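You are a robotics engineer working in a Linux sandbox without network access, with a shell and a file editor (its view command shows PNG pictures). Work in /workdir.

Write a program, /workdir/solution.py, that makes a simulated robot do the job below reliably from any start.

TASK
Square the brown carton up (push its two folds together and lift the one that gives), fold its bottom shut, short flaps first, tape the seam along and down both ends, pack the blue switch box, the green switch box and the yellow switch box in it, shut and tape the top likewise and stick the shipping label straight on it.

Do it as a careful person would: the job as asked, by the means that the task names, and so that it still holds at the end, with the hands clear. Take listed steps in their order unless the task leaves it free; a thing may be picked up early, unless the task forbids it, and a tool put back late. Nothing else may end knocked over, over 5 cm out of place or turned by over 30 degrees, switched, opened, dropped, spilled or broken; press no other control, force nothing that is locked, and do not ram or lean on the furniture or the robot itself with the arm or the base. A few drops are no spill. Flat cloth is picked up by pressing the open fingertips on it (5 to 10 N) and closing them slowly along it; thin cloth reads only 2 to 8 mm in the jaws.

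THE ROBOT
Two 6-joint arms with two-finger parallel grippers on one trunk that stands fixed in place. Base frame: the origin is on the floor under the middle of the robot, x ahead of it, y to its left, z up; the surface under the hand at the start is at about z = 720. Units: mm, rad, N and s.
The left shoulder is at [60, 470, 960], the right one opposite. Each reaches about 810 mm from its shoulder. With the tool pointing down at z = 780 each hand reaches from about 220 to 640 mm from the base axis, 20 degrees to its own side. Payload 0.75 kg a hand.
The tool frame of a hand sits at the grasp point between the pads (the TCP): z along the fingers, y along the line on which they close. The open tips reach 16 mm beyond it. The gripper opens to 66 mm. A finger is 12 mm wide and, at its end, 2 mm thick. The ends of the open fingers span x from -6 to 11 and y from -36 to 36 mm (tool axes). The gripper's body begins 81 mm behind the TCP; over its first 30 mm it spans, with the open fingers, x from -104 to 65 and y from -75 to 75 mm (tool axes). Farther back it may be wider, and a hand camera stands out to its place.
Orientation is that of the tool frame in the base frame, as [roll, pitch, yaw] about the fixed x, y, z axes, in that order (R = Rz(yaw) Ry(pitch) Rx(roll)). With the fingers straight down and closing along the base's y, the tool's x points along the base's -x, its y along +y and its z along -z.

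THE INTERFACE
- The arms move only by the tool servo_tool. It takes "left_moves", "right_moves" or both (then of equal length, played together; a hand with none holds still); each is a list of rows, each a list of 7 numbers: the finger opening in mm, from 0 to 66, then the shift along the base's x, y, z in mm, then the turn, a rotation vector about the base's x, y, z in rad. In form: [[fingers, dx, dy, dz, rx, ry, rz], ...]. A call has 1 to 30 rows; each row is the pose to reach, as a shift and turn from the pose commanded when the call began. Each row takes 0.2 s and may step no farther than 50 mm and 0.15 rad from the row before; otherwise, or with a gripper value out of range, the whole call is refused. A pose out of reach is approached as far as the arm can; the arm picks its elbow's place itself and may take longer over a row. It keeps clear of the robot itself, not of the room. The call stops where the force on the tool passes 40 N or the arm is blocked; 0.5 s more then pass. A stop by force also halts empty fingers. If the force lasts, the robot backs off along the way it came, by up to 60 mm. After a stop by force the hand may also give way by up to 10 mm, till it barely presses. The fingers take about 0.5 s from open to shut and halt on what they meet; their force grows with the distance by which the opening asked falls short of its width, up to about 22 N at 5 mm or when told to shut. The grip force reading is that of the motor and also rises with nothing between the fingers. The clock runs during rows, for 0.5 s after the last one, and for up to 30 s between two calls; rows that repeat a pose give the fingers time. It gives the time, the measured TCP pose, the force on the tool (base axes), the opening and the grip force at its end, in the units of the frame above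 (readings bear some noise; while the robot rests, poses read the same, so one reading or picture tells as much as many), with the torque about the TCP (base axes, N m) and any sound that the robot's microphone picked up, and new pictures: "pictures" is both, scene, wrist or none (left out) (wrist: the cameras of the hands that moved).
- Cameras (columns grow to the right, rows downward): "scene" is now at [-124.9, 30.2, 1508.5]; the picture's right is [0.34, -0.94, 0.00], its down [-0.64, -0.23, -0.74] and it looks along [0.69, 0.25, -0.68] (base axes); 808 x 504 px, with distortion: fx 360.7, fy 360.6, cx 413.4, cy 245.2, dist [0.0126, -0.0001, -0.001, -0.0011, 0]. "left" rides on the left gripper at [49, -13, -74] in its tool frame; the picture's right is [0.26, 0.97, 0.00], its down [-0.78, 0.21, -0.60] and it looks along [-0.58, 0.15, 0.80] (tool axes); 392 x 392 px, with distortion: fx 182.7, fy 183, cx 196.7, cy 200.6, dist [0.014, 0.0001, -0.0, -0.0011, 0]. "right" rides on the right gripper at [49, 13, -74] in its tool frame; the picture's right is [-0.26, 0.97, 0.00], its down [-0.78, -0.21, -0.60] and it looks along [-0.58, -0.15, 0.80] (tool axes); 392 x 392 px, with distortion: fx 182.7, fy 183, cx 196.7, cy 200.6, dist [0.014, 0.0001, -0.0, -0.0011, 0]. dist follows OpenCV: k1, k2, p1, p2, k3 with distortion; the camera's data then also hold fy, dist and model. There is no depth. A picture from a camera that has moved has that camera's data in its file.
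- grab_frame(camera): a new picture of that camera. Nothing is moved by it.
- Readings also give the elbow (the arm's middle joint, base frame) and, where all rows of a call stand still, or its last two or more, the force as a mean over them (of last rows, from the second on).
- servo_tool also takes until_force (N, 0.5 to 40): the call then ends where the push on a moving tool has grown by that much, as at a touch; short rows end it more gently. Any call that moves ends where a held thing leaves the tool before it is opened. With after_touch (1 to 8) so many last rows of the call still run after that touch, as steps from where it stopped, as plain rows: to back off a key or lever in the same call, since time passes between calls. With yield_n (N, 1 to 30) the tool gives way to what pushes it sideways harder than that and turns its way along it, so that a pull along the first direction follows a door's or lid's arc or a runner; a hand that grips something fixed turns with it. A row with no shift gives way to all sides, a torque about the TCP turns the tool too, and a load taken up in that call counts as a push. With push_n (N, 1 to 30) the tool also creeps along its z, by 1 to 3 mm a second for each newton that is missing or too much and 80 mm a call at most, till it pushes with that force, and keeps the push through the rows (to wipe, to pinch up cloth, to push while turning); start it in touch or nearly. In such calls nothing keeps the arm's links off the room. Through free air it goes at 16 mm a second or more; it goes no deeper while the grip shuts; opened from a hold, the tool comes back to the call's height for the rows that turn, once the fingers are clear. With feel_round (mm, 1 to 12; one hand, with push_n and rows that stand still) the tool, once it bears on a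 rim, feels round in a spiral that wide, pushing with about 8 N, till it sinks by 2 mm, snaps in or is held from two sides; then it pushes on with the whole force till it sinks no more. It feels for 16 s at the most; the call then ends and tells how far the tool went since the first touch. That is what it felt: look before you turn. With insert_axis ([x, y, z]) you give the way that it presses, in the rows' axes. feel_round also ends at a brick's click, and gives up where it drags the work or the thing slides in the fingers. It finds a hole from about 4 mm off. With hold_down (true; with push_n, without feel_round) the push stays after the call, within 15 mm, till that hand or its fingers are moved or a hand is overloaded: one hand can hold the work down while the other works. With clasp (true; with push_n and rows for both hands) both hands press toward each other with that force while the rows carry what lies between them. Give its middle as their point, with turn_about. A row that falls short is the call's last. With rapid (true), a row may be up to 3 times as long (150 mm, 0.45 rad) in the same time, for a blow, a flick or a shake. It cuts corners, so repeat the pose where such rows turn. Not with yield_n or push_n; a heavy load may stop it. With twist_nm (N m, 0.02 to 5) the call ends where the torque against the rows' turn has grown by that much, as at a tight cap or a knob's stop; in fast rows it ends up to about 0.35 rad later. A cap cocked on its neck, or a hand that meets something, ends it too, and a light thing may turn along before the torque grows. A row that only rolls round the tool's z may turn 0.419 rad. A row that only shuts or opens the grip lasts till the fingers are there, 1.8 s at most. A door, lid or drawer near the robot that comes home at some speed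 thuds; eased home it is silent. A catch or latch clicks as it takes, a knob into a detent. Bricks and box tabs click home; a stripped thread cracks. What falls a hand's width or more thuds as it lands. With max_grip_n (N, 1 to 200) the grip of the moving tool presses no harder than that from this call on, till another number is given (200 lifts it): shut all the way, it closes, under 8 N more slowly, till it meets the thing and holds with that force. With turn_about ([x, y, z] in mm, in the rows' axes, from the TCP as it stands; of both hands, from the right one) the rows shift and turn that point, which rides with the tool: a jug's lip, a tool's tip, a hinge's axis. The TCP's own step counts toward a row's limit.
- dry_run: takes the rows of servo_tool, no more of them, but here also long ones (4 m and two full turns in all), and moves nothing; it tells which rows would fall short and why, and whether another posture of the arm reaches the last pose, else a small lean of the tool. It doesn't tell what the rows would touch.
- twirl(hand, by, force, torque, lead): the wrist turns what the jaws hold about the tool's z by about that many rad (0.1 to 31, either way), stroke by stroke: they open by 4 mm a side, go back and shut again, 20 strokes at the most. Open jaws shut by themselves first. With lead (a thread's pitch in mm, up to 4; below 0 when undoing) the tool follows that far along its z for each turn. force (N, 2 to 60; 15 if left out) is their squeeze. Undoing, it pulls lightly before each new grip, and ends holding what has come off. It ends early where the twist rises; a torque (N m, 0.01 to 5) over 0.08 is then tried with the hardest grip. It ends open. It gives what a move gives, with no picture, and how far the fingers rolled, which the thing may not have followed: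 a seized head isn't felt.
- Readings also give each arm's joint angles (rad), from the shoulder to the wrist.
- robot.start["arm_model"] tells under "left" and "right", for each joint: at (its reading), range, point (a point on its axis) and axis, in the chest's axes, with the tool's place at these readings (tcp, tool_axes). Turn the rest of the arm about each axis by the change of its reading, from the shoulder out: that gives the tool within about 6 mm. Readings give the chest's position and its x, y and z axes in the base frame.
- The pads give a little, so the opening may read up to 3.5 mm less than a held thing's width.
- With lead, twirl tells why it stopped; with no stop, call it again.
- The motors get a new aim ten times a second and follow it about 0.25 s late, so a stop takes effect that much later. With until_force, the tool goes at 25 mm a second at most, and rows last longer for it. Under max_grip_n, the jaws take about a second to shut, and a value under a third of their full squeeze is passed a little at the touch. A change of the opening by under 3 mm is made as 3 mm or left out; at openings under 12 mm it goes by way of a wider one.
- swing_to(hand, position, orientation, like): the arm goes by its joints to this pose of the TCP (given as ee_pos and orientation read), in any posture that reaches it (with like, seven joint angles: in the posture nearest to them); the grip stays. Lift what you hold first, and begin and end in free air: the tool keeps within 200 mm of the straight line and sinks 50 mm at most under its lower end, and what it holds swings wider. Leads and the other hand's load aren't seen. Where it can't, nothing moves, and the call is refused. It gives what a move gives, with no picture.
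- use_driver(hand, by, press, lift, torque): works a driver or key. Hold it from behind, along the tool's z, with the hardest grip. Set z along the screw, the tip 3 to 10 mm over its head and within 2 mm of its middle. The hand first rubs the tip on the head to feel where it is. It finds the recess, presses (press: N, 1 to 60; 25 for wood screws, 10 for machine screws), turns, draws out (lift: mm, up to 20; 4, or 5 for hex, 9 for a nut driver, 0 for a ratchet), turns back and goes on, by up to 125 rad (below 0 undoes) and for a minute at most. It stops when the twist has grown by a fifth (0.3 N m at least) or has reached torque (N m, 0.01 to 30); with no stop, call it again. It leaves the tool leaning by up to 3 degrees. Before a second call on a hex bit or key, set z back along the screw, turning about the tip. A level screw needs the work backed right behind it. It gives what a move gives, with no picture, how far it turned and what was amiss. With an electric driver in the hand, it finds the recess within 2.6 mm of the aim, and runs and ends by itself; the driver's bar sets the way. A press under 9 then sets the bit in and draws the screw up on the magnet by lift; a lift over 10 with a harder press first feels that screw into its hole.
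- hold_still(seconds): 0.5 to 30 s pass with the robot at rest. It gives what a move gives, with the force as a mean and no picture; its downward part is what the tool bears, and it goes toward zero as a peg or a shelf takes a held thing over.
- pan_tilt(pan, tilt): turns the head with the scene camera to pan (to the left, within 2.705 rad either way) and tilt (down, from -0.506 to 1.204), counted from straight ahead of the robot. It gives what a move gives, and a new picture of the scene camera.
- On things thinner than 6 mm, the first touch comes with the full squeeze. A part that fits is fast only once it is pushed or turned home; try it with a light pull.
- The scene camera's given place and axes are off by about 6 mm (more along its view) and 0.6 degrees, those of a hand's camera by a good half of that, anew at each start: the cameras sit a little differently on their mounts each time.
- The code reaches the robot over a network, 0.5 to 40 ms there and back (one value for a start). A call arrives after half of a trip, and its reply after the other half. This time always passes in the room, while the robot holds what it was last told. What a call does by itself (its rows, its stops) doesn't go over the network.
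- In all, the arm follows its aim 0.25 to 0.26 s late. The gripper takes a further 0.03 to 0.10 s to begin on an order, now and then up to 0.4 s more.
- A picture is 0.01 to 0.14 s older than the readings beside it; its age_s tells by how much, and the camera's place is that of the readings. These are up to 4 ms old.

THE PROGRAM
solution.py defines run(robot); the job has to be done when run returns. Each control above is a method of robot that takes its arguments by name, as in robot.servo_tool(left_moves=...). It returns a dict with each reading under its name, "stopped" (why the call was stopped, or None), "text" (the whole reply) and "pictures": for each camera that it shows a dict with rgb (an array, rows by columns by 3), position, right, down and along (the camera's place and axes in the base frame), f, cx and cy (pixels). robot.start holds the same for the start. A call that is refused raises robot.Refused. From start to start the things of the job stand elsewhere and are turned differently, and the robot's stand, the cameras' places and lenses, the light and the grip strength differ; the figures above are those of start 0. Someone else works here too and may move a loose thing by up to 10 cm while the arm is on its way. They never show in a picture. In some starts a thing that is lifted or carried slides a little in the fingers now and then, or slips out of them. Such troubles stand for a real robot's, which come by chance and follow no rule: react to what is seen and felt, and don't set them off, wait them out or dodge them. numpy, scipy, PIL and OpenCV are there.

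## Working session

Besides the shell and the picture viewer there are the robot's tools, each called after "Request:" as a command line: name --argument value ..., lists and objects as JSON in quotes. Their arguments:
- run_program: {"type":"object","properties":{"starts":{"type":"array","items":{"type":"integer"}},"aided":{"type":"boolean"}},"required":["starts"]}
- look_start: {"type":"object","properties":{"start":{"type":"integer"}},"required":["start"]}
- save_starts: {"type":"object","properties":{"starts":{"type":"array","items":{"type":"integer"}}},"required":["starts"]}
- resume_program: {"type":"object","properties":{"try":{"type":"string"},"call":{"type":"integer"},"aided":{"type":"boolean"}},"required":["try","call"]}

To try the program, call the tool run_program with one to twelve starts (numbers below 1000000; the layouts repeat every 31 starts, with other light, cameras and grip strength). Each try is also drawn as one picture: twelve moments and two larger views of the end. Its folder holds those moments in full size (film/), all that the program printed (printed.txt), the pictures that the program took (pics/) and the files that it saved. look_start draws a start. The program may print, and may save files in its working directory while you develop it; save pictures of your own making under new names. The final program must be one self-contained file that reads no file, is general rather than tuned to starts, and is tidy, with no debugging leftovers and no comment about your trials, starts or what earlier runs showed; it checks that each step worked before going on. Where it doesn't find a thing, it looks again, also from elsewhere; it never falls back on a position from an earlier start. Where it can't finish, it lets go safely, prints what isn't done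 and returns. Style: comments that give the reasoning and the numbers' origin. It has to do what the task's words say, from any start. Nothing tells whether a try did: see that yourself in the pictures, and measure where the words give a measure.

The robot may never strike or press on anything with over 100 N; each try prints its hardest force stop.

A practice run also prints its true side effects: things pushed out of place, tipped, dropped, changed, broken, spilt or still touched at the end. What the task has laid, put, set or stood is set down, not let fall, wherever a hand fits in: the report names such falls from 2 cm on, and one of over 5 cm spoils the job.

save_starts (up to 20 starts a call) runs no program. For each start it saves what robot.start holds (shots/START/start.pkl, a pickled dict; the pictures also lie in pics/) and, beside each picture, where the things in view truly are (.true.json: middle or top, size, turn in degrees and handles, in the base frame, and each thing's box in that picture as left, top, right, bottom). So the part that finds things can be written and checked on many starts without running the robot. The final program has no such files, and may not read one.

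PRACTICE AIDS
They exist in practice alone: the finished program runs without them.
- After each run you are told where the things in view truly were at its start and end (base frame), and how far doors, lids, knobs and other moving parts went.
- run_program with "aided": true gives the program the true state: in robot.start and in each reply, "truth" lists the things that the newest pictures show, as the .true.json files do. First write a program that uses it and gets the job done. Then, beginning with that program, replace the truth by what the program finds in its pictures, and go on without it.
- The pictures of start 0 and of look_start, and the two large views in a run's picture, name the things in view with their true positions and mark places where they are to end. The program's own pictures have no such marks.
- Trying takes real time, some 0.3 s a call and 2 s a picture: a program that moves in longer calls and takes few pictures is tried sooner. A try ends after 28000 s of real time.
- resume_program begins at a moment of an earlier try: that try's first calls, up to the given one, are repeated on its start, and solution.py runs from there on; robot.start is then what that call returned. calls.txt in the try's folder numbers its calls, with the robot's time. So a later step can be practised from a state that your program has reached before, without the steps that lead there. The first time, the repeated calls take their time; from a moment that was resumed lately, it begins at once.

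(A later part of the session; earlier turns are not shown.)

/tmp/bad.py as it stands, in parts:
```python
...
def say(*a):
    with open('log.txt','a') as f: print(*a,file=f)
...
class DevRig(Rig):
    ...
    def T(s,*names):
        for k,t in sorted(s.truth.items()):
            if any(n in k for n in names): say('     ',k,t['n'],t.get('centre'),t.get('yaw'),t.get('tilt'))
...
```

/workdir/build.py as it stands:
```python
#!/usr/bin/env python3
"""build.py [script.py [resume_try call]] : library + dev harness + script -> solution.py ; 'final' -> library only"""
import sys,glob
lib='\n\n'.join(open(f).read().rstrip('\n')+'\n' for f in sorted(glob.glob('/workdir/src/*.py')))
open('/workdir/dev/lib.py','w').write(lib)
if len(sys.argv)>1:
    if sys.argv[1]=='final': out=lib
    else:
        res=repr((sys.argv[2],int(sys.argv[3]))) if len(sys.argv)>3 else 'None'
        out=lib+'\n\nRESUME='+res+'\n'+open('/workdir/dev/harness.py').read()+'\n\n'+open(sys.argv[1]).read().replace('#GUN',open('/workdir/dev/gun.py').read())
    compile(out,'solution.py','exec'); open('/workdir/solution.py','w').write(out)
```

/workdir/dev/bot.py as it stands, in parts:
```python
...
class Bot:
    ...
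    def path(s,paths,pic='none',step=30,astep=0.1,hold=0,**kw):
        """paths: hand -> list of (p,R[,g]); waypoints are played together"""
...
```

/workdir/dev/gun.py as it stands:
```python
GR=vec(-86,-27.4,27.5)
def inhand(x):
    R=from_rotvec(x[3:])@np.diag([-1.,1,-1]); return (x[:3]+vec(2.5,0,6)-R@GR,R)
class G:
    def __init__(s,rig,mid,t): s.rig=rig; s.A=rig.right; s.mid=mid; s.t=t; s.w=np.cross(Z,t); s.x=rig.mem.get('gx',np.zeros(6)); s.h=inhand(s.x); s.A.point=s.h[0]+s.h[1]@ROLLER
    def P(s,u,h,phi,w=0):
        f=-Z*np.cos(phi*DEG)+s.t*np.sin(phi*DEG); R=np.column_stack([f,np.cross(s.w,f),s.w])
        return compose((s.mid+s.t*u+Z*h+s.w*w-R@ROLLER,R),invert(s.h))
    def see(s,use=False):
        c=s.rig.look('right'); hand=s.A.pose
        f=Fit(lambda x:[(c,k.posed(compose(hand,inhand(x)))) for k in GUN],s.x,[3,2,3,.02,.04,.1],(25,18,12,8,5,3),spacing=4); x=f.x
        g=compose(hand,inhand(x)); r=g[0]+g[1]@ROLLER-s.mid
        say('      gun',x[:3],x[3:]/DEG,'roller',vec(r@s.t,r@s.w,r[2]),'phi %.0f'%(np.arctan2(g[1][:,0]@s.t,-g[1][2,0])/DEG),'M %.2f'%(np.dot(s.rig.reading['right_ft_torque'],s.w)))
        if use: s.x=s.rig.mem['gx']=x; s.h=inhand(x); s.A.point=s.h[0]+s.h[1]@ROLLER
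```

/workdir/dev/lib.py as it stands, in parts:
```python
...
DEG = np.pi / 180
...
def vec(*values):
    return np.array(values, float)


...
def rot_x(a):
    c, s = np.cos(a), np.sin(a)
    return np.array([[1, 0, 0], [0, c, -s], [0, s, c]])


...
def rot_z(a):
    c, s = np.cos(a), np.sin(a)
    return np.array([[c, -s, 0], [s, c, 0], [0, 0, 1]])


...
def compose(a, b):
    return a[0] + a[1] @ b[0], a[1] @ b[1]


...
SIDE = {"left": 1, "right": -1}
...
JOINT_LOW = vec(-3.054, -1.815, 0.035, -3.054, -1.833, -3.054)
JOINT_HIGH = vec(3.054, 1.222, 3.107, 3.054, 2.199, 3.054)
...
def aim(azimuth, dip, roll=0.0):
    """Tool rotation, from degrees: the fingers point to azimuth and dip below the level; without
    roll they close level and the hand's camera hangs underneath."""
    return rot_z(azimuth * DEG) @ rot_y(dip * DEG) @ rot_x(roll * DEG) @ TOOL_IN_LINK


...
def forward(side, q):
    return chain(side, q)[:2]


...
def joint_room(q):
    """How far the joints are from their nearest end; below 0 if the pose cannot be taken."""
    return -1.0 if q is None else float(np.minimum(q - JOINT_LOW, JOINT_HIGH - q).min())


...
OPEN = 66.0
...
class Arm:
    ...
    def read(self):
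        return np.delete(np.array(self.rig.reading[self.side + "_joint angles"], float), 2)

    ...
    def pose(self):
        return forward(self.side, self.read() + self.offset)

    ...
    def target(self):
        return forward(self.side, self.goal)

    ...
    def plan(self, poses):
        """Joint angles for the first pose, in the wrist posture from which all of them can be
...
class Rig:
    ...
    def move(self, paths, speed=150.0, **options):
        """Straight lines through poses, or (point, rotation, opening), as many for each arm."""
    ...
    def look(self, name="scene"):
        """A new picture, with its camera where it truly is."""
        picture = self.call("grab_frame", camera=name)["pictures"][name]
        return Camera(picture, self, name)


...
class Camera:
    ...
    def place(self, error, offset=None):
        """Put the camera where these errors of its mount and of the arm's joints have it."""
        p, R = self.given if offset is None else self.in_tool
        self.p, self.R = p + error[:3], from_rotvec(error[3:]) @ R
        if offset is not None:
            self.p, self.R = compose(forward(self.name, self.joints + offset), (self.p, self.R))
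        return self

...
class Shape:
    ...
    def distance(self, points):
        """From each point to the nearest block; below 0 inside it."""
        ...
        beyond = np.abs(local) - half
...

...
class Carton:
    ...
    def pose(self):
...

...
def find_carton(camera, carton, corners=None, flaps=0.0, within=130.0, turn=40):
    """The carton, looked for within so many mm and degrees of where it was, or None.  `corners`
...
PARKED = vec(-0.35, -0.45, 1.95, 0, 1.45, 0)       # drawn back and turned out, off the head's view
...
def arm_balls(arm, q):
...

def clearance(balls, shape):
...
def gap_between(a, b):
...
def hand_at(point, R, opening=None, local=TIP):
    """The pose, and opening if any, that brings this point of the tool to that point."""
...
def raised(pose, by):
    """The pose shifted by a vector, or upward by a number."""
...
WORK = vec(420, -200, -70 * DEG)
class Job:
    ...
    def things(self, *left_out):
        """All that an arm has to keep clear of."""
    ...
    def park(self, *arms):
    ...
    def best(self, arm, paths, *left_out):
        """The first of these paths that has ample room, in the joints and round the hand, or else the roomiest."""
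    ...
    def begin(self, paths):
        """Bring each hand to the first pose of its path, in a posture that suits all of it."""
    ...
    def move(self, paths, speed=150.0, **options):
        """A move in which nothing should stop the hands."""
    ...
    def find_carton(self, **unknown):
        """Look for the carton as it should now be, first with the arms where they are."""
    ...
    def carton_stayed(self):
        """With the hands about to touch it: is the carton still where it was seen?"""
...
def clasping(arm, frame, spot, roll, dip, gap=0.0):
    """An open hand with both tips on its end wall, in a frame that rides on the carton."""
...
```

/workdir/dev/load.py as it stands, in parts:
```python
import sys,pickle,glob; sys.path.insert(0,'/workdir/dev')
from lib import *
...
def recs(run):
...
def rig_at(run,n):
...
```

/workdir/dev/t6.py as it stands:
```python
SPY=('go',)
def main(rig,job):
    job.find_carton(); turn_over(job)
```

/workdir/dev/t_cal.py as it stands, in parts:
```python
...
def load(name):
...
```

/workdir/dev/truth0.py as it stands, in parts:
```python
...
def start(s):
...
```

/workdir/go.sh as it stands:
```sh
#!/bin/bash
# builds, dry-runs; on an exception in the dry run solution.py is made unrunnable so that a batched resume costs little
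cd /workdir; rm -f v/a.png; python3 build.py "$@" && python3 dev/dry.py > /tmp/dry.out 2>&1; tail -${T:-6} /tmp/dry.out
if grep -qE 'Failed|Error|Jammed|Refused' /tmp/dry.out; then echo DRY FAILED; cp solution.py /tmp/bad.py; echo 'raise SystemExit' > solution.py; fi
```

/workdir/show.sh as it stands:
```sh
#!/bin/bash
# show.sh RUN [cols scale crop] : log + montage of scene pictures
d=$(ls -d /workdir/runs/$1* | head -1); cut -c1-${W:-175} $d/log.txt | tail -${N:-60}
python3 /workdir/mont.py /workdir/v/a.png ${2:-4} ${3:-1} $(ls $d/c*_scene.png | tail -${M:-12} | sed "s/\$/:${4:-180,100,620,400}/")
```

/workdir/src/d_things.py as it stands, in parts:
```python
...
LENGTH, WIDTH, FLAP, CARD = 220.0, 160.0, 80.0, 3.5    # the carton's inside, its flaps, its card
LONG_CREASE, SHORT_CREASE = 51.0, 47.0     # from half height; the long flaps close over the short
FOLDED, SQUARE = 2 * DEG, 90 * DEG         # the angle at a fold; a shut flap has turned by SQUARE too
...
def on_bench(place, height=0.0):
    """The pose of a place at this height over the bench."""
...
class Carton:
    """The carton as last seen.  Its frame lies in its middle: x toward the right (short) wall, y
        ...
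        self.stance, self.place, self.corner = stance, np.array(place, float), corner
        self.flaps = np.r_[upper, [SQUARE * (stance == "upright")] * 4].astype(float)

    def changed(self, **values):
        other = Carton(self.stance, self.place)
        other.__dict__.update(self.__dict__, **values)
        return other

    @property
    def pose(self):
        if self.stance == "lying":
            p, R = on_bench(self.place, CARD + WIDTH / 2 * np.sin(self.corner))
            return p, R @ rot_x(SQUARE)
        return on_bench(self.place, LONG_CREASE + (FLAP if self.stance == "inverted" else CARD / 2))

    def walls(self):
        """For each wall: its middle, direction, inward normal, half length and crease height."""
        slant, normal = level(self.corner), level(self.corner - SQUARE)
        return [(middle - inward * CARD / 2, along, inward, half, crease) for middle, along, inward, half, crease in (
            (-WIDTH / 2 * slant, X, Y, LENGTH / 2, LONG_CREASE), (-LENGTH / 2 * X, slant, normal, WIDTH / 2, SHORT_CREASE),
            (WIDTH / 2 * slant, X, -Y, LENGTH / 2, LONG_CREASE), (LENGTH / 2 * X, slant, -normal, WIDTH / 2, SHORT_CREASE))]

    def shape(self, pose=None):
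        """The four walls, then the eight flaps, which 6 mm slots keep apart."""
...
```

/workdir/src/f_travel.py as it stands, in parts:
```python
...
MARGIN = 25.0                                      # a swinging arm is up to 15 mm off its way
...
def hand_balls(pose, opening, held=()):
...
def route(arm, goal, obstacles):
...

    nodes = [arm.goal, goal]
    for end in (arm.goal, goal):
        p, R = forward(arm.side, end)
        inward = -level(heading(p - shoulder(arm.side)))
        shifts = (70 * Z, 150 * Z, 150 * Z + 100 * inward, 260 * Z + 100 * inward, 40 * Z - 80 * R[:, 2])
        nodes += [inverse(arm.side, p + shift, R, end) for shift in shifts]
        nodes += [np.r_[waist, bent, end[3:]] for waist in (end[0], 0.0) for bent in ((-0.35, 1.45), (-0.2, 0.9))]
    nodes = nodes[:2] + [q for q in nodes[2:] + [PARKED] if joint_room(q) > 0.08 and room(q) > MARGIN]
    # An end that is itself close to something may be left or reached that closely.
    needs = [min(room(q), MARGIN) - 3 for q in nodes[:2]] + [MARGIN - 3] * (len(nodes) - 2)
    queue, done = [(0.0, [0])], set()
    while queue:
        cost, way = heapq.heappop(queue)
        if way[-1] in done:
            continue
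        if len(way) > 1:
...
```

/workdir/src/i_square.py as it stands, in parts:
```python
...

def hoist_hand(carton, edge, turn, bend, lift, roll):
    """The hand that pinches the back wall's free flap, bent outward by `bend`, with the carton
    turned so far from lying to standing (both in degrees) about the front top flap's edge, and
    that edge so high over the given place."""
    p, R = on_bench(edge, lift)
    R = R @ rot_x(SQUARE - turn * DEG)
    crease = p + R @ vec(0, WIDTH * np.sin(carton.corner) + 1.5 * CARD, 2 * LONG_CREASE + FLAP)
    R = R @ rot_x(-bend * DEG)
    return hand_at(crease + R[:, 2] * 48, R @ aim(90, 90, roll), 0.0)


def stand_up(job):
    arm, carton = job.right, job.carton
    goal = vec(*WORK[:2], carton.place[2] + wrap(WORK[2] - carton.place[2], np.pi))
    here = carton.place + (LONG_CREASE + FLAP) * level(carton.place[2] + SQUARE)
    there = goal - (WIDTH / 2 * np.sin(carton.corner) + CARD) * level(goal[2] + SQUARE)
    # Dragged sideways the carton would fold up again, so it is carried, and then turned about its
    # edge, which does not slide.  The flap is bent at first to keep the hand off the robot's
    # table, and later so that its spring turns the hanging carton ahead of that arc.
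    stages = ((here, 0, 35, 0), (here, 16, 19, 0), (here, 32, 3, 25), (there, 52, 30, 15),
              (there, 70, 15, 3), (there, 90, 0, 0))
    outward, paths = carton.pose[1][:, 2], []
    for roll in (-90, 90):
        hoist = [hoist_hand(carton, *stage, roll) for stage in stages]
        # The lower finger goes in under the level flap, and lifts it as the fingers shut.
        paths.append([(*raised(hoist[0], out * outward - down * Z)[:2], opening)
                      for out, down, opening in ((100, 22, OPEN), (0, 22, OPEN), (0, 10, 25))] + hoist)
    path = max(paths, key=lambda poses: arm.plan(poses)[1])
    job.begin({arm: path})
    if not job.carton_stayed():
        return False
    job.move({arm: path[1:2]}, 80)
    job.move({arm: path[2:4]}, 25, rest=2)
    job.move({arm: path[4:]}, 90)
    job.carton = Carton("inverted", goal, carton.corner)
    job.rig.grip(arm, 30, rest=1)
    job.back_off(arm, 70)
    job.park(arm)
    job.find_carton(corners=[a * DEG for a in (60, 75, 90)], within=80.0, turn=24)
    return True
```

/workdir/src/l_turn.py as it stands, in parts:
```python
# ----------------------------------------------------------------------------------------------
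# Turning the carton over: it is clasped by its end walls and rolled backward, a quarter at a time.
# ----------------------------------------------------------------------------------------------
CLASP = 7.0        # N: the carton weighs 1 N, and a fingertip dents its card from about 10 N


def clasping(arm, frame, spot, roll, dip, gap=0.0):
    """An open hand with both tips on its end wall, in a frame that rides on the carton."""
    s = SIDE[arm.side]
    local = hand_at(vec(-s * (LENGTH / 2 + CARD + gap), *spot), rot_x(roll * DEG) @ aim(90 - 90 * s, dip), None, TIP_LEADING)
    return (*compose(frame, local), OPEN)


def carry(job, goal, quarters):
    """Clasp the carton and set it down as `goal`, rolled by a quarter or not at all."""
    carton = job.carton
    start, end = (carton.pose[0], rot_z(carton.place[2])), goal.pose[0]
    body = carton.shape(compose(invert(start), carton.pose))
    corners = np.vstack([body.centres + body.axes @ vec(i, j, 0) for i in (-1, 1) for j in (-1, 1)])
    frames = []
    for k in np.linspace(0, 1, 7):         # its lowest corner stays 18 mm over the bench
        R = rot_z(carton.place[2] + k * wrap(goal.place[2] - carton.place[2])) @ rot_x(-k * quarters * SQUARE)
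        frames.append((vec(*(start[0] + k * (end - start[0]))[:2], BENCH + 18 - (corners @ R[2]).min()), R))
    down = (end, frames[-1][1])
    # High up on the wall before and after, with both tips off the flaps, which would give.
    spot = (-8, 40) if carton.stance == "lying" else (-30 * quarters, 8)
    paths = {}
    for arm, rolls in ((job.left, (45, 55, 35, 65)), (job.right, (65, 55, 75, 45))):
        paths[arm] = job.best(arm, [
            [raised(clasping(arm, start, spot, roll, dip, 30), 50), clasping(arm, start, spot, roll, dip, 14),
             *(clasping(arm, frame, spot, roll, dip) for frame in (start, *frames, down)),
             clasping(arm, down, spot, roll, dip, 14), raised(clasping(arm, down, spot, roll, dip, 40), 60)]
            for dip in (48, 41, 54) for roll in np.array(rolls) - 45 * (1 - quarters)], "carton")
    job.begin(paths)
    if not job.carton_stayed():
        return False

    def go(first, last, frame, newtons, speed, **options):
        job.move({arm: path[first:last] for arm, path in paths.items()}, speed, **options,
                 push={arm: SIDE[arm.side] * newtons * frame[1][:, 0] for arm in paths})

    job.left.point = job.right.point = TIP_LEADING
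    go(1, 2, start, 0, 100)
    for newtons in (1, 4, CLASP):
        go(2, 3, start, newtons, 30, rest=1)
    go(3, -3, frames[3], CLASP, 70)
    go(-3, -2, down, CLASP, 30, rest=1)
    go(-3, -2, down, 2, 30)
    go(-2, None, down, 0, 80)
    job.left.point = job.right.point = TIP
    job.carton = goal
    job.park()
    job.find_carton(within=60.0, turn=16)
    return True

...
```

View /workdir/v/a.png

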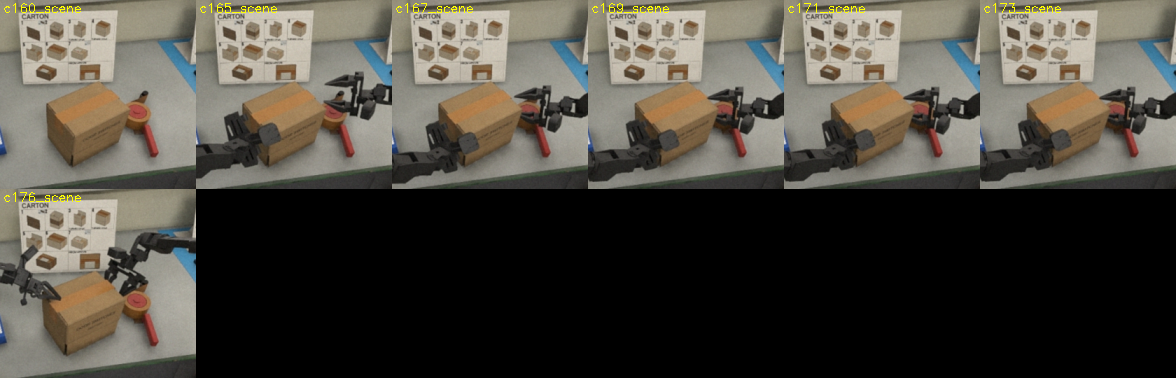

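```bash
cd /workdir; python3 - <<'E'
import sys; sys.path.insert(0,'dev')
from load import *
r=recs('065')
np.set_printoptions(precision=2)
for n in (172,174,175):
    rig=rig_at('065',n); print(n,r[n]['stopped']); 
    for a in rig.arms: print('  ',a.tip,a.force,a.read(),a.goal-a.offset)
print(r[175]['text'][:600])
E
ls runs/065_start1/film; tail -8 runs/065_start1/calls.txt | cut -c1-200; python3 mont.py v/a.png 3 0.8 $(ls runs/065_start1/film/*.png | tail -3)
```

```text
172 None
   [ 354.19 -110.1   857.02] [-4.5 10.4  0.6] [ 1.31  0.79  1.33 -1.33  0.71  0.83] [ 1.31  0.79  1.33 -1.33  0.7   0.83]
   [ 447.59 -327.53  857.78] [ 3.2 -6.3 -2.9] [-0.17  0.55  2.27 -1.37 -1.29 -1.13] [-0.17  0.55  2.27 -1.37 -1.29 -1.12]
174 None
   [395.61 -97.88 925.85] [-10.4  17.7  29.8] [ 0.8   0.77  1.13  1.16  0.9  -0.76] [ 0.81  0.85  1.16  1.12  0.9  -0.75]
   [ 462.45 -302.02  860.93] [-3.1 -1.8 -0.3] [ 0.08  0.6   1.5  -2.44 -1.44  1.07] [ 0.06  0.61  1.5  -2.45 -1.44  1.07]
175 stopped in row 2 (left hand): the force on the tool passed its limit at 40 N (the readings are from after the stop); the commanded pose is now the measured one
   [ 394.92 -101.98  930.13] [-0.1 -0.3  4.5] [ 0.79  0.81  1.09  1.23  0.96 -0.76] [ 0.79  0.81  1.09  1.23  0.96 -0.76]
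   [ 462.17 -303.3   844.45] [ 4.6 -0.9 -0.9] [ 0.09  0.67  1.44 -2.47 -1.49  1.13] [ 0.09  0.67  1.44 -2.47 -1.49  1.13]
time_s: 318.3
left_ee_pos: [398.7, -86.6, 940.0]
left_orientation: [-2.133, 0.59, 2.552]
left_ft_force: [-0.1, -0.3, 4.5]
left_ft_torque: [0.06, 0.0, 0.01]
left_grip_width: 65.2
left_gripper_force: 0.1
left_joint angles: [0.785, 0.808, 0.0, 1.087, 1.229, 0.963, -0.759]
left_elbow: [243.1, 288.0, 1123.9]
right_ee_pos: [472.7, -310.7, 860.3]
right_orientation: [2.887, 0.745, -1.365]
right_ft_force: [4.6, -0.9, -0.9]
right_ft_torque: [0.01, 0.08, 0.03]
right_grip_width: 65.7
right_gripper_force: 0.1
right_joint angles: [0.086, 0.674, 0.0, 1.44, -2.47, -1.485, 1.129]
right_elbow: [293.0, -450.0, 1
00_216s.png
01_229s.png
02_256s.png
03_270s.png
04_290s.png
05_291s.png
06_306s.png
07_307s.png
08_309s.png
09_310s.png
10_318s.png
11_318s.png
169 308.6 s grab_frame
170 309.6 s servo_tool
171 309.6 s grab_frame
172 310.6 s servo_tool
173 310.6 s grab_frame
174 317.2 s servo_tool
175 318.3 s servo_tool
176 318.3 s grab_frame
```

```bash
cd /workdir; python3 - <<'E'
p='src/l_turn.py'; s=open(p).read()
s=s.replace("    go(3, -3, frames[3], CLASP, 70)\n","    for n, frame in enumerate(frames, 3):\n        go(n, n + 1, frame, CLASP, 70)\n")
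open(p,'w').write(s)
E
T=6 ./go.sh dev/t6.py 064_start1 159
```

```text
calls 228 sim 291 real 3 cpu 3
```

Request:
resume_program --try "064_start1" --call 159 --aided true

```text
start 1: the program ran to its end; ended at 321 s after 28 calls; force stops 1, the hardest at 40 N; side effects: ship carton back bottom is still touched; picture: runs/066_start1/film.png
truly, at the start (base frame, mm): blue switch box middle [446.0, 123.0, 743.0], turned 10.0 degrees; brown carton inside top [331.0, -77.0, 803.0], turned -87.0 degrees; green switch box middle [434.0, 207.0, 743.0], turned 2.0 degrees; yellow switch box middle [428.0, 296.0, 743.0], turned 9.0 degrees; shipping label middle [609.0, 221.0, 795.0], turned -105.0 degrees; brown carton left wall middle [373.0, -44.0, 728.0], turned to 2.0 degrees (shut 90.0, open 0.0); brown carton left bottom flap middle [286.0, -49.0, 728.0], turned to 0.0 degrees (shut 90.0, open 0.0); brown carton front bottom flap middle [284.0, -80.0, 722.0], turned to 0.0 degrees (shut 90.0, open 0.0); brown carton left top flap middle [461.0, -39.0, 728.0], turned to 0.0 degrees (shut 90.0, open 0.0); brown carton front top flap middle [466.0, -69.0, 722.0], turned to 0.0 degrees (shut 90.0, open 0.0); brown carton back wall middle [385.0, -234.0, 731.0], turned to 178.0 degrees (shut 90.0, open 0.0); brown carton back bottom flap middle [293.0, -239.0, 731.0], turned to 0.0 degrees (shut 90.0, open 0.0); brown carton back top flap middle [476.0, -229.0, 731.0], turned to 0.0 degrees (shut 90.0, open 0.0); label feeder middle [634.0, 214.0, 757.0], turned -105.0 degrees
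truly, at the end (base frame, mm): brown carton middle [339.0, -222.0, 851.0], turned -69.0 degrees; blue switch box middle [446.0, 123.0, 743.0], turned 10.0 degrees; brown carton inside top [416.0, -193.0, 896.0], turned -69.0 degrees; green switch box middle [434.0, 207.0, 743.0], turned 2.0 degrees; yellow switch box middle [428.0, 296.0, 743.0], turned 9.0 degrees; shipping label middle [609.0, 221.0, 795.0], turned -105.0 degrees; brown carton right wall middle [455.0, -297.0, 851.0], turned to 90.6 degrees (shut 90.0, open 0.0); brown carton left bottom flap middle [391.0, -125.0, 898.0], turned to 90.0 degrees (shut 90.0, open 0.0); brown carton right bottom flap middle [440.0, -259.0, 898.0], turned to 90.0 degrees (shut 90.0, open 0.0); brown carton left wall middle [376.0, -88.0, 851.0], turned to 90.6 degrees (shut 90.0, open 0.0); brown carton right top flap middle [455.0, -297.0, 764.0], turned to -0.0 degrees (shut 90.0, open 0.0); brown carton back bottom flap middle [454.0, -177.0, 902.0], turned to 90.3 degrees (shut 90.0, open 0.0); brown carton front bottom flap middle [377.0, -208.0, 902.0], turned to 90.2 degrees (shut 90.0, open 0.0); brown carton back wall middle [492.0, -162.0, 851.0], turned to 89.4 degrees (shut 90.0, open 0.0); red tape gun middle [444.0, -439.0, 749.0], turned -8.0 degrees; brown carton left top flap middle [376.0, -88.0, 764.0], turned to 0.0 degrees (shut 90.0, open 0.0)
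truly, parts that move: brown carton left wall turns from 90 (shut) to 0 (open) degrees: 2 at the start, 2 to 90.6 on the way, 90.6 at the end; brown carton left bottom flap turns from 90 (shut) to 0 (open) degrees: 0 at the start, 0 to 90 on the way, 90 at the end; brown carton front bottom flap turns from 90 (shut) to 0 (open) degrees: 0 at the start, 0 to 90.3 on the way, 90.2 at the end; brown carton left top flap turns from 90 (shut) to 0 (open) degrees: 0 at the start, 0 to 0 on the way, 0 at the end; brown carton front top flap turns from 90 (shut) to 0 (open) degrees: 0 at the start, -4.5 to 0.2 on the way, 0.2 at the end; brown carton back wall turns from 90 (shut) to 0 (open) degrees: 178 at the start, 89.4 to 178 on the way, 89.4 at the end; brown carton back bottom flap turns from 90 (shut) to 0 (open) degrees: 0 at the start, 0 to 90.3 on the way, 90.3 at the end; brown carton back top flap turns from 90 (shut) to 0 (open) degrees: 0 at the start, 0 to 0 on the way, 0 at the end
```

```bash
cd /workdir; N=70 W=130 M=18 ./show.sh 066 6 0.7 340,60,620,330 | sed 's/ b [0-9?].*@/@/' | tail -n +12
```

```text
#172 carry.go L 354 -110 857 e 1 1 1 a0 F -4 10 1 w66 | R 448 -328 858 e 0 -1 0 a0 F 4 -6 -3 w66 |  
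   T#173 91@ 420 -208 851 y-67 t90
#174 carry.go L 354 -110 875 e 1 1 1 a1 F -2 4 -2 w66 | R 447 -327 876 e -0 -1 -0 a1 F 4 -5 -3 w66 |  
   T#175 91@ 418 -208 851 y-67 t90
#176 carry.go L 352 -110 896 e -3 -2 -2 a1 F -2 2 -2 w66 | R 449 -326 900 e 1 -1 0 a1 F 2 -6 -2 w66 |  
   T#177 91@ 416 -206 851 y-65 t90
#178 carry.go L 358 -108 917 e -1 -3 6 a1 F 1 -1 -1 w66 | R 444 -312 911 e -6 10 -0 a2 F 1 -1 -1 w66 |  
   T#179 91@ 408 -196 851 y-68 t90
#180 carry.go L 363 -104 918 e -2 -3 6 a1 F -3 4 0 w66 | R 447 -305 912 e -6 13 0 a2 F -3 0 1 w66 |  
   T#181 91@ 406 -193 851 y-69 t90
#182 carry.go L 369 -102 917 e -2 -5 16 a2 F -4 4 7 w66 | R 453 -304 902 e -4 11 2 a1 F -3 -1 2 w66 |  
   T#183 91@ 408 -192 851 y-69 t90
#184 carry.go L 382 -102 923 e 4 -10 44 a5 F -6 8 19 w64 | R 457 -302 879 e -5 9 1 a1 F -3 -2 -0 w66 |  
   T#185 91@ 412 -190 851 y-69 t90
#186 carry.go L 392 -104 930 e 0 0 0 a0 F 3 -3 4 w65 | R 464 -302 845 e 0 0 0 a0 F 5 -0 -1 w66 |  stopped in row 5 (left hand): th
   T#187 91@ 416 -192 851 y-69 t90
", line 1547, in main
", line 1468, in turn_over
", line 1455, in carry
", line 1447, in go
", line 1047, in move
<run_path>.Jammed: a hand was stopped: stopped in row 5 (left hand): the force on the tool passed its limit at 40 N (the readings 

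calls 187 sim 321 real 61 cpu 3
```

View /workdir/v/a.png

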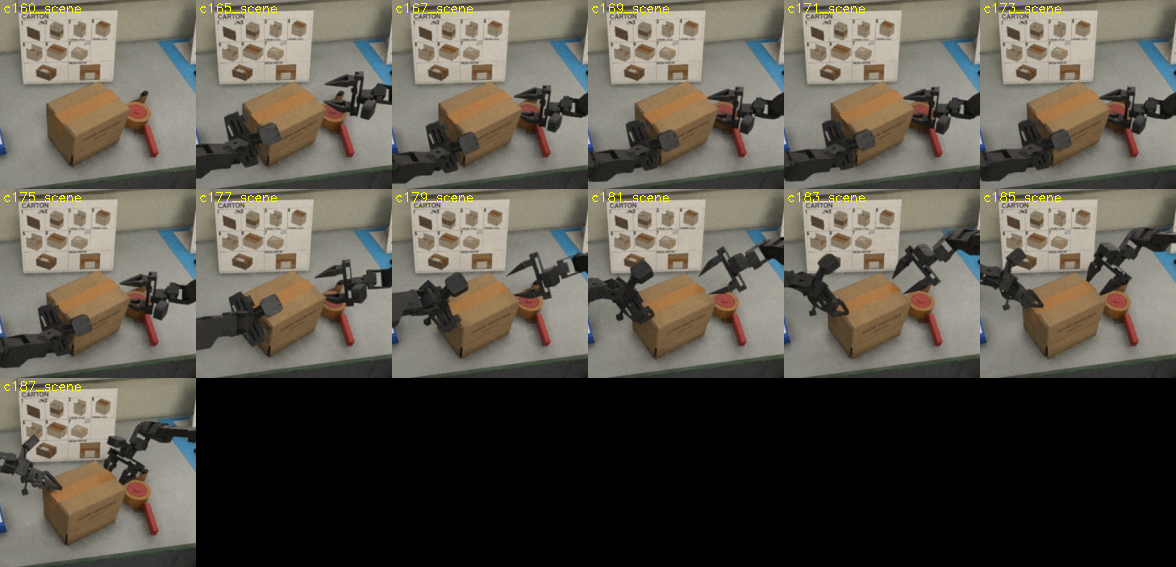

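```bash
cd /workdir; cat > dev/t7.py <<'E'
def main(rig,job):
    c=job.carton; start=(c.pose[0],rot_z(c.place[2])); L,Rr=rig.arms; ax=start[1][:,0]
    def hands(dz,gap=0,dip=48,rolls=(45,65),spot=(-30,0)): return {a:[clasping(a,raised(start,dz),spot,r,dip,gap)] for a,r in zip(rig.arms,rolls)}
    def trial(n,**k):
        say('trial',n,k)
        job.move(hands(0,10,**k),60)
        for f in (2,n): job.move(hands(0,**k),30,push={L:f*ax,Rr:-f*ax},rest=1)
        job.move(hands(15,**k),30,push={L:n*ax,Rr:-n*ax},rest=3); rig.look(); rig.T('c back wall')
        job.move(hands(0,**k),30,push={L:n*ax,Rr:-n*ax}); job.move(hands(0,**k),30,push={L:2*ax,Rr:-2*ax}); job.move(hands(0,10,**k),60)
    trial(11); trial(15)
    trial(7,dip=30,rolls=(60,65)); trial(7,dip=12,rolls=(60,65))
E
T=2 ./go.sh dev/t7.py 066_start1 167
```

```text
      c back wall 196 [494.0, -175.0, 851.0] None None
calls 199 sim 307 real 0 cpu 1
```

Request:
resume_program --try "066_start1" --call 167 --aided true

```text
start 1: the program ran to its end; ended at 339 s after 32 calls; force stops 0; side effects: none; picture: runs/067_start1/film.png
truly, at the start (base frame, mm): blue switch box middle [446.0, 123.0, 743.0], turned 10.0 degrees; brown carton inside top [331.0, -77.0, 803.0], turned -87.0 degrees; green switch box middle [434.0, 207.0, 743.0], turned 2.0 degrees; yellow switch box middle [428.0, 296.0, 743.0], turned 9.0 degrees; shipping label middle [609.0, 221.0, 795.0], turned -105.0 degrees; brown carton left wall middle [373.0, -44.0, 728.0], turned to 2.0 degrees (shut 90.0, open 0.0); brown carton left bottom flap middle [286.0, -49.0, 728.0], turned to 0.0 degrees (shut 90.0, open 0.0); brown carton front bottom flap middle [284.0, -80.0, 722.0], turned to 0.0 degrees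 (shut 90.0, open 0.0); brown carton left top flap middle [461.0, -39.0, 728.0], turned to 0.0 degrees (shut 90.0, open 0.0); brown carton front top flap middle [466.0, -69.0, 722.0], turned to 0.0 degrees (shut 90.0, open 0.0); brown carton back wall middle [385.0, -234.0, 731.0], turned to 178.0 degrees (shut 90.0, open 0.0); brown carton back bottom flap middle [293.0, -239.0, 731.0], turned to 0.0 degrees (shut 90.0, open 0.0); brown carton back top flap middle [476.0, -229.0, 731.0], turned to 0.0 degrees (shut 90.0, open 0.0); label feeder middle [634.0, 214.0, 757.0], turned -105.0 degrees
truly, at the end (base frame, mm): brown carton middle [347.0, -241.0, 851.0], turned -67.0 degrees; blue switch box middle [446.0, 123.0, 743.0], turned 10.0 degrees; brown carton inside top [423.0, -209.0, 896.0], turned -67.0 degrees; green switch box middle [434.0, 207.0, 743.0], turned 2.0 degrees; yellow switch box middle [428.0, 296.0, 743.0], turned 9.0 degrees; shipping label middle [609.0, 221.0, 795.0], turned -105.0 degrees; brown carton right wall middle [466.0, -311.0, 851.0], turned to 90.6 degrees (shut 90.0, open 0.0); brown carton left wall middle [379.0, -105.0, 851.0], turned to 90.6 degrees (shut 90.0, open 0.0); brown carton right bottom flap middle [450.0, -274.0, 898.0], turned to 89.9 degrees (shut 90.0, open 0.0); brown carton left bottom flap middle [396.0, -142.0, 898.0], turned to 89.8 degrees (shut 90.0, open 0.0); brown carton left top flap middle [379.0, -105.0, 764.0], turned to 0.0 degrees (shut 90.0, open 0.0); brown carton right top flap middle [466.0, -311.0, 764.0], turned to -0.0 degrees (shut 90.0, open 0.0); red tape gun middle [444.0, -439.0, 749.0], turned -8.0 degrees; brown carton front bottom flap middle [385.0, -225.0, 902.0], turned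 to 90.1 degrees (shut 90.0, open 0.0); brown carton back bottom flap middle [460.0, -191.0, 902.0], turned to 90.1 degrees (shut 90.0, open 0.0); brown carton front top flap middle [347.0, -241.0, 760.0], turned to 0.0 degrees (shut 90.0, open 0.0)
truly, parts that move: brown carton left wall turns from 90 (shut) to 0 (open) degrees: 2 at the start, 2 to 90.6 on the way, 90.6 at the end; brown carton left bottom flap turns from 90 (shut) to 0 (open) degrees: 0 at the start, 0 to 90 on the way, 89.8 at the end; brown carton front bottom flap turns from 90 (shut) to 0 (open) degrees: 0 at the start, 0 to 90.3 on the way, 90.1 at the end; brown carton left top flap turns from 90 (shut) to 0 (open) degrees: 0 at the start, 0 to 0 on the way, 0 at the end; brown carton front top flap turns from 90 (shut) to 0 (open) degrees: 0 at the start, 0 to 0.1 on the way, 0 at the end; brown carton back wall turns from 90 (shut) to 0 (open) degrees: 178 at the start, 89.4 to 178 on the way, 89.4 at the end; brown carton back bottom flap turns from 90 (shut) to 0 (open) degrees: 0 at the start, 0 to 90.3 on the way, 90.1 at the end; brown carton back top flap turns from 90 (shut) to 0 (open) degrees: 0 at the start, 0 to 0 on the way, 0 at the end
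```

```bash
cd /workdir; cut -c1-120 runs/067_start1/log.txt | sed 's/ b [0-9?].*@/@/; s/ trial L/ L/' | grep -v 'back wall'
```

```text
trial 11 {}
#168 L 349 -100 847 e -0 2 -2 a0 F -2 4 2 w66 | R 453 -338 850 e 1 -2 1 a1 F 0 0 -3 w66 |  
#169 L 352 -109 848 e -1 2 -1 a0 F -2 6 1 w66 | R 447 -327 849 e -0 -0 -0 a0 F 2 -2 -3 w66 |  
#170 L 352 -110 850 e -1 1 2 a0 F -5 13 1 w66 | R 448 -327 850 e 0 -0 1 a0 F 5 -9 -2 w66 |  
#171 L 354 -110 864 e 1 2 1 a1 F -4 8 -3 w66 | R 447 -327 865 e -1 -0 1 a1 F 6 -9 -3 w66 |  
   T#172 91@ 420 -208 852 y-68 t90
#173 L 354 -111 852 e 1 0 4 a0 F -4 11 1 w66 | R 449 -329 852 e 2 -2 2 a1 F 2 -11 1 w66 |  
#174 L 354 -111 848 e 1 0 -0 a0 F -2 6 1 w66 | R 449 -329 850 e 2 -2 1 a1 F -0 -2 1 w66 |  
#175 L 350 -102 849 e 1 0 1 a0 F 2 -6 -3 w66 | R 449 -336 849 e -2 -0 -0 a0 F -2 0 2 w66 |  
trial 15 {}
#176 L 350 -102 850 e 1 0 2 a0 F 2 -5 -2 w66 | R 450 -337 849 e -1 -1 -0 a0 F -1 0 1 w66 |  
#177 L 352 -111 848 e -1 1 -0 a0 F -3 7 1 w66 | R 446 -328 850 e -1 -2 1 a0 F 3 -2 -2 w66 |  
#178 L 354 -111 849 e 0 0 0 a0 F -8 20 1 w66 | R 446 -330 852 e -1 -3 3 a1 F 7 -13 -1 w66 |  
#179 L 355 -112 863 e 2 -0 -1 a1 F -4 12 -3 w66 | R 447 -330 865 e -1 -3 0 a0 F 8 -14 -2 w66 |  
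   T#180 91@ 421 -210 851 y-68 t90
#181 L 354 -113 850 e 1 -2 2 a0 F -6 14 1 w66 | R 448 -331 849 e 1 -4 -1 a1 F 3 -12 2 w66 |  
#182 L 354 -114 851 e 1 -2 2 a0 F -1 4 1 w66 | R 451 -331 850 e 3 -4 0 a1 F -0 -3 1 w66 |  
#183 L 350 -104 847 e 1 -2 -1 a0 F 1 -6 -1 w66 | R 452 -336 850 e 1 0 0 a0 F -1 -0 1 w66 |  
trial 7 {'dip': 30, 'rolls': (60, 65)}
#184 L 350 -102 849 e -1 1 0 a0 F 0 -1 1 w66 | R 453 -335 849 e 1 -0 -0 a0 F -2 1 2 w66 |  
#185 L 353 -112 849 e -2 0 1 a0 F -3 8 3 w66 | R 448 -327 849 e 0 -1 -0 a0 F 4 -2 -2 w66 |  
#186 L 353 -112 850 e -2 0 1 a0 F -4 9 4 w66 | R 447 -327 849 e -0 -1 0 a0 F 6 -7 -4 w66 |  
#187 L 359 -110 861 e 4 2 -3 a1 F -1 1 -4 w66 | R 447 -327 863 e -1 -2 -1 a0 F 5 -7 -2 w66 |  
   T#188 91@ 422 -209 864 y-69 t90
#189 L 356 -111 849 e 1 1 1 a1 F -4 9 3 w66 | R 448 -327 850 e 1 -1 1 a1 F 1 -6 4 w66 |  
#190 L 356 -112 850 e 1 -0 2 a0 F -2 8 2 w66 | R 450 -327 848 e 2 -2 -1 a1 F -1 -2 2 w66 |  
#191 L 352 -101 847 e 1 2 -1 a0 F 2 -4 -3 w66 | R 451 -336 848 e -0 -1 -1 a0 F -2 1 1 w66 |  
trial 7 {'dip': 12, 'rolls': (60, 65)}
#192 L 352 -103 847 e 0 1 -1 a0 F 1 -1 2 w66 | R 453 -334 848 e 1 -1 -0 a0 F -3 1 1 w66 |  
#193 L 355 -112 848 e -1 1 -0 a0 F -3 7 4 w66 | R 448 -324 849 e 1 -1 0 a0 F 5 -3 -4 w66 |  
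#194 L 355 -112 848 e -1 1 -1 a0 F -4 10 3 w66 | R 449 -324 849 e 1 -1 1 a0 F 7 -8 -4 w66 |  
#195 L 357 -112 862 e 1 1 -1 a0 F -1 1 -5 w66 | R 449 -325 864 e 2 -1 1 a1 F 6 -6 -3 w66 |  
   T#196 91@ 424 -208 866 y-68 t90
#197 L 355 -113 848 e -1 0 -0 a0 F -4 10 2 w66 | R 449 -324 848 e 1 -1 -0 a1 F 1 -6 1 w66 |  
#198 L 355 -113 848 e -2 0 -1 a0 F -5 8 3 w66 | R 450 -324 848 e 2 -1 -0 a1 F -2 -3 3 w66 |  
#199 L 351 -104 848 e -1 0 -1 a0 F 1 -4 -4 w66 | R 452 -332 848 e 0 0 -1 a0 F -3 1 1 w66 |  
calls 199 sim 339 real 50 cpu 2
```

```bash
cd /workdir; python3 - <<'E'
open('src/l_turn.py','w').write('''# ----------------------------------------------------------------------------------------------
# Turning the carton over.  It is clasped by its end walls and laid on its back, then stood up again.
# ----------------------------------------------------------------------------------------------
CLASP = 7.0        # N: the carton weighs 1 N, and a fingertip sinks into its card from about 10 N


def clasping(arm, frame, roll, dip, gap=0.0):
    """An open hand on its end wall, high up on it both before and after the turn.  Only the very
    ends of the fingers have any friction, so the hand has to be nearly square to the wall."""
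    s = SIDE[arm.side]
    return (*compose(frame, hand_at(vec(-s * (LENGTH / 2 + CARD + gap), -44, 10), rot_x(roll * DEG) @ aim(90 - 90 * s, dip))), OPEN)


def lay_down(job):
    carton = job.carton
    goal = Carton("lying", WORK).changed(flaps=Carton("upright", WORK).flaps)
    start, frames = carton.pose, []
    for k in np.linspace(0, 1, 7):         # the back flap's edge, its lowest, stays 18 mm over the bench
        place = carton.place + k * (WORK - carton.place)
        height = 18 + (LONG_CREASE + FLAP) * np.cos(k * SQUARE) + (WIDTH / 2 + CARD) * np.sin(k * SQUARE)
        frames.append(compose(on_bench(place, height), (np.zeros(3), rot_x(-k * SQUARE))))
    down = raised(frames[-1], -18)
    paths = {arm: job.best(arm, [
        [raised(clasping(arm, start, roll, dip, 40), 30), clasping(arm, start, roll, dip, 14),
         *(clasping(arm, frame, roll, dip) for frame in (start, *frames, down)),
         clasping(arm, down, roll, dip, 14), raised(clasping(arm, down, roll, dip, 45), 40)]
        for dip in dips for roll in (45, 60, 30, 75)], "carton") for arm, dips in ((job.left, (4, 10, 0)), (job.right, (12, 18, 5)))}
    job.begin(paths)
    if not job.carton_stayed():
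        return False

    def go(first, last, newtons, speed, **options):
        job.move({arm: path[first:last] for arm, path in paths.items()}, speed, **options,
                 push={arm: SIDE[arm.side] * newtons * start[1][:, 0] for arm in paths})

    go(1, 2, 0, 100)
    for newtons in (2, CLASP):
        go(2, 3, newtons, 30, rest=1)
    go(3, 6, CLASP, 70)
    go(6, -3, CLASP, 70)
    go(-3, -2, CLASP, 30, rest=1)
    go(-3, -2, 2, 30)
    go(-2, None, 0, 80)
    job.carton = goal
    job.park()
    job.find_carton(within=60.0, turn=16)
    return True
''')
p='src/d_things.py'; s=open(p).read()
s=s.replace('''    @property
    def pose(self):
        if self.stance == "lying":''','''    @property
    def foot(self):
        """From its middle down to what it stands on, or will stand on."""
        return LONG_CREASE + (CARD / 2 if self.flaps[4] > SQUARE / 2 else FLAP)

    @property
    def pose(self):
        if self.stance == "lying":''').replace('''on_bench(self.place, LONG_CREASE + (FLAP if self.stance == "inverted" else CARD / 2))''','on_bench(self.place, self.foot)')
open(p,'w').write(s)
p='src/i_square.py'; s=open(p).read()
s=s.replace("2 * LONG_CREASE + FLAP)","LONG_CREASE + carton.foot)").replace("carton.place + (LONG_CREASE + FLAP) * level","carton.place + carton.foot * level")
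s=s.replace('''job.carton = Carton("inverted", goal, carton.corner)''','''job.carton = carton.changed(stance="standing", place=goal)''')
s=s.replace('''    job.find_carton(corners=[a * DEG for a in (60, 75, 90)], within=80.0, turn=24)''','''    job.find_carton(corners=[a * DEG for a in (60, 75, 90)], flaps=UPPER_FLAPS, within=80.0, turn=24)''')
s=s.replace("def hoist_hand","UPPER_FLAPS = np.r_[[0.1] * 4, [0] * 4]\n\n\ndef hoist_hand")
open(p,'w').write(s)
E
cat > dev/t6.py <<'E'
SPY=('go','stand_up')
def main(rig,job):
    job.find_carton(); lay_down(job); stand_up(job)
E
T=6 ./go.sh dev/t6.py 064_start1 159
```

```text
", line 1461, in lay_down
", line 1025, in park
", line 911, in travel
", line 903, in route
sol.Failed: the right arm finds no clear way
calls 180 sim 291 real 1 cpu 2
DRY FAILED
```

```bash
cd /workdir; cp /tmp/bad.py solution.py; python3 - <<'E'
import sys; sys.path.insert(0,'/workdir/dev')
from load import *
import lib
np.set_printoptions(precision=2)
import pickle,glob
f=sorted(glob.glob('/tmp/dry/state_*.pkl'))[-1]
rig=rig_at('064',159); arms,_,mem=pickle.load(open(f,'rb'))
for a,s in zip(rig.arms,arms): a.__dict__.update(s)
job=Job(rig); job.places=mem['job']['places']; job.carton=Carton('lying',WORK).changed(flaps=Carton('upright',WORK).flaps)
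a=rig.right; print(a.goal,a.target[0],rig.left.goal)
ob=job.things(); b=arm_balls(a,a.goal); d=ob.distance(b[:,:3])-b[:,3]; print(d)
for k in np.linspace(0,1,11):
    q=a.goal+(PARKED-a.goal)*k; b=arm_balls(a,q); print(round(k,1),round(clearance(b,ob)),round(gap_between(b,arm_balls(rig.left,rig.left.goal))),forward('right',q)[0])
print(a.held)
E
```

```text
[-0.12  0.83  1.31 -2.14 -1.83  1.11] [ 490.33 -358.45  894.57] [ 0.89  0.7   1.87 -0.46 -0.99  1.03]
[109.59 120.84 121.92 145.51 133.51 104.83 108.07 115.54 122.08 124.41  72.77  45.72  55.    68.39  94.51  94.04  43.91  51.64  63.84  87.73  88.21 233.54 213.29 204.5  199.53 154.69]
0.0 44 315 [ 490.33 -358.45  894.57]
0.1 68 330 [ 560.94 -353.51  935.63]
0.2 50 385 [ 625.   -379.65  992.48]
0.3 18 439 [ 666.52 -433.95 1053.36]
0.4 23 485 [ 675.93 -505.26 1104.95]
0.5 55 514 [ 651.9  -577.46 1136.89]
0.6 116 526 [ 600.35 -633.92 1145.18]
0.7 184 537 [ 531.33 -661.95 1133.33]
0.8 248 541 [ 455.06 -655.93 1110.9 ]
0.9 291 513 [ 378.64 -618.47 1090.05]
1.0 245 482 [ 304.62 -559.29 1081.21]
()
```

```bash
cd /workdir; python3 - <<'E'
p='src/f_travel.py'; s=open(p).read()
s=s.replace("    nodes = nodes[:2] + [q for q in nodes[2:] + [PARKED] if joint_room(q) > 0.08 and room(q) > MARGIN]","    within = [np.clip(q, JOINT_LOW + 0.1, JOINT_HIGH - 0.1) for q in nodes[2:] + [PARKED] if q is not None]\n    nodes = nodes[:2] + [q for q in within if room(q) > MARGIN]")
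open(p,'w').write(s)
E
python3 build.py; python3 - <<'E'
import sys; sys.path.insert(0,'/workdir/dev')
from load import *
np.set_printoptions(precision=2)
rig=rig_at('064',159); job=Job(rig); job.places=rig.mem['job']['places']; carton=job.carton=Carton('inverted',WORK)
start, frames = carton.pose, []
for k in np.linspace(0, 1, 7):
    place = carton.place + k * (WORK - carton.place)
    height = 18 + (LONG_CREASE + FLAP) * np.cos(k * SQUARE) + (WIDTH / 2 + CARD) * np.sin(k * SQUARE)
    frames.append(compose(on_bench(place, height), (np.zeros(3), rot_x(-k * SQUARE))))
down = raised(frames[-1], -18); ob=job.things('carton')
for arm in rig.arms:
  for dip in (0,6,12,18,24):
    print(arm.side,dip,end=': ')
    for roll in (0,15,30,45,60,75,90,110):
        path=[raised(clasping(arm, start, roll, dip, 40), 30), clasping(arm, start, roll, dip, 14),*(clasping(arm, frame, roll, dip) for frame in (start, *frames, down)),clasping(arm, down, roll, dip, 14), raised(clasping(arm, down, roll, dip, 45), 40)]
        q,room=arm.plan(path); print(f'{roll}:{room:5.2f}{"+" if q is not None and q[4]>0 else "-"}{clearance(np.vstack([hand_balls(p[:2],66) for p in path]),ob):3.0f}',end='  ')
    print()
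E
```

```text
left 0: 0: 0.32- 22  15: 0.32- 17  30: 0.32- 19  45: 0.32- 21  60: 0.32- 20  75: 0.32- 14  90: 0.32--10  110: 0.32--35  
left 6: 0: 0.30- 29  15: 0.32- 19  30: 0.34- 16  45: 0.35- 18  60: 0.37- 12  75: 0.38-  6  90: 0.38--10  110: 0.35--44  
left 12: 0: 0.28- 38  15: 0.31- 24  30: 0.35- 14  45: 0.38- 14  60: 0.40- 12  75: 0.41- -0  90: 0.37--11  110: 0.33--51  
left 18: 0: 0.25- 40  15: 0.30- 30  30: 0.35- 16  45: 0.39- 10  60: 0.43- 13  75: 0.41-  1  90: 0.36--16  110: 0.30--55  
left 24: 0: 0.21- 40  15: 0.27- 37  30: 0.34- 19  45: 0.40-  7  60: 0.44-  8  75: 0.41-  4  90: 0.35--16  110: 0.26--58  
right 0: 0: 0.21+-16  15: 0.14+-13  30:-0.09- -6  45:-0.09-  3  60:-0.09-  5  75:-0.09- -0  90:-0.09- -2  110:-0.09-  1  
right 6: 0: 0.16+-16  15: 0.15+-10  30:-0.12+ -1  45:-0.11- 11  60:-0.08- 14  75:-0.05-  4  90:-0.03- -2  110:-0.03- -3  
right 12: 0: 0.07+-16  15: 0.10+ -7  30:-0.12+  4  45:-0.13- 20  60:-0.07- 24  75:-0.02- 10  90: 0.03- -2  110: 0.01- -7  
right 18: 0:-0.02+-16  15: 0.03+ -4  30:-0.11+ 12  45:-0.16- 27  60:-0.07- 34  75: 0.02- 18  90: 0.10-  2  110: 0.04--10  
right 24: 0:-0.12+-16  15:-0.05+  1  30:-0.10+ 19  45:-0.19- 33  60:-0.07- 40  75: 0.05- 23  90: 0.16-  8  110: 0.06--13  
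```

```bash
cd /workdir; python3 - <<'E'
p='src/l_turn.py'; s=open(p).read()
s=s.replace('CLASP = 7.0 ','LYING = vec(420, -200, -92 * DEG)          # turned from WORK, so that the right wrist bends less\nCLASP = 7.0 ').replace('Carton("lying", WORK)','Carton("lying", LYING)').replace('k * (WORK - carton.place)','k * (LYING - carton.place)')
s=s.replace('for roll in (45, 60, 30, 75)]','for roll in (45, 60, 75, 30)]').replace('(job.left, (4, 10, 0)), (job.right, (12, 18, 5))','(job.left, (8, 0, 15)), (job.right, (15, 8, 20))')
open(p,'w').write(s)
E
python3 build.py; python3 - <<'E'
import sys; sys.path.insert(0,'/workdir/dev')
from load import *
np.set_printoptions(precision=2)
rig=rig_at('064',159); job=Job(rig); job.places=rig.mem['job']['places']; carton=job.carton=Carton('inverted',WORK+vec(5,-8,3*DEG))
start, frames = carton.pose, []
for k in np.linspace(0, 1, 7):
    place = carton.place + k * (LYING - carton.place)
    height = 18 + (LONG_CREASE + FLAP) * np.cos(k * SQUARE) + (WIDTH / 2 + CARD) * np.sin(k * SQUARE)
    frames.append(compose(on_bench(place, height), (np.zeros(3), rot_x(-k * SQUARE))))
down = raised(frames[-1], -18); ob=job.things('carton')
for arm in rig.arms:
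  for dip in (0,8,15,20):
    print(arm.side,dip,end=': ')
    for roll in (30,45,60,75,90):
        path=[raised(clasping(arm, start, roll, dip, 40), 30), clasping(arm, start, roll, dip, 14),*(clasping(arm, frame, roll, dip) for frame in (start, *frames, down)),clasping(arm, down, roll, dip, 14), raised(clasping(arm, down, roll, dip, 45), 40)]
        q,room=arm.plan(path); print(f'{roll}:{room:5.2f}{"+" if q is not None and q[4]>0 else "-"}{clearance(np.vstack([hand_balls(p[:2],66) for p in path]),ob):3.0f}',end='  ')
    print()
E
T=6 ./go.sh dev/t6.py 064_start1 159
```

```text
left 0: 30: 0.15- 12  45: 0.16- 11  60: 0.16- 11  75: 0.16- 10  90: 0.16--10  
left 8: 30: 0.13- 11  45: 0.16- 14  60: 0.18-  6  75: 0.21- -2  90: 0.23--10  
left 15: 30: 0.08- 11  45: 0.14-  8  60: 0.19- 10  75: 0.24- -1  90: 0.28--16  
left 20: 30: 0.03- 14  45: 0.11-  5  60: 0.19-  8  75: 0.26-  2  90: 0.31--16  
right 0: 30:-0.08+ -6  45:-0.13-  3  60:-0.13-  7  75:-0.13-  1  90:-0.13- -2  
right 8: 30:-0.00-  1  45: 0.00- 13  60: 0.00- 14  75:-0.01-  4  90:-0.03- -2  
right 15: 30: 0.11-  7  45: 0.12- 21  60: 0.11- 22  75: 0.09-  8  90: 0.05- -2  
right 20: 30: 0.11- 11  45: 0.19- 25  60: 0.20- 29  75: 0.16- 12  90: 0.10- -2  
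calls 197 sim 291 real 2 cpu 3
```

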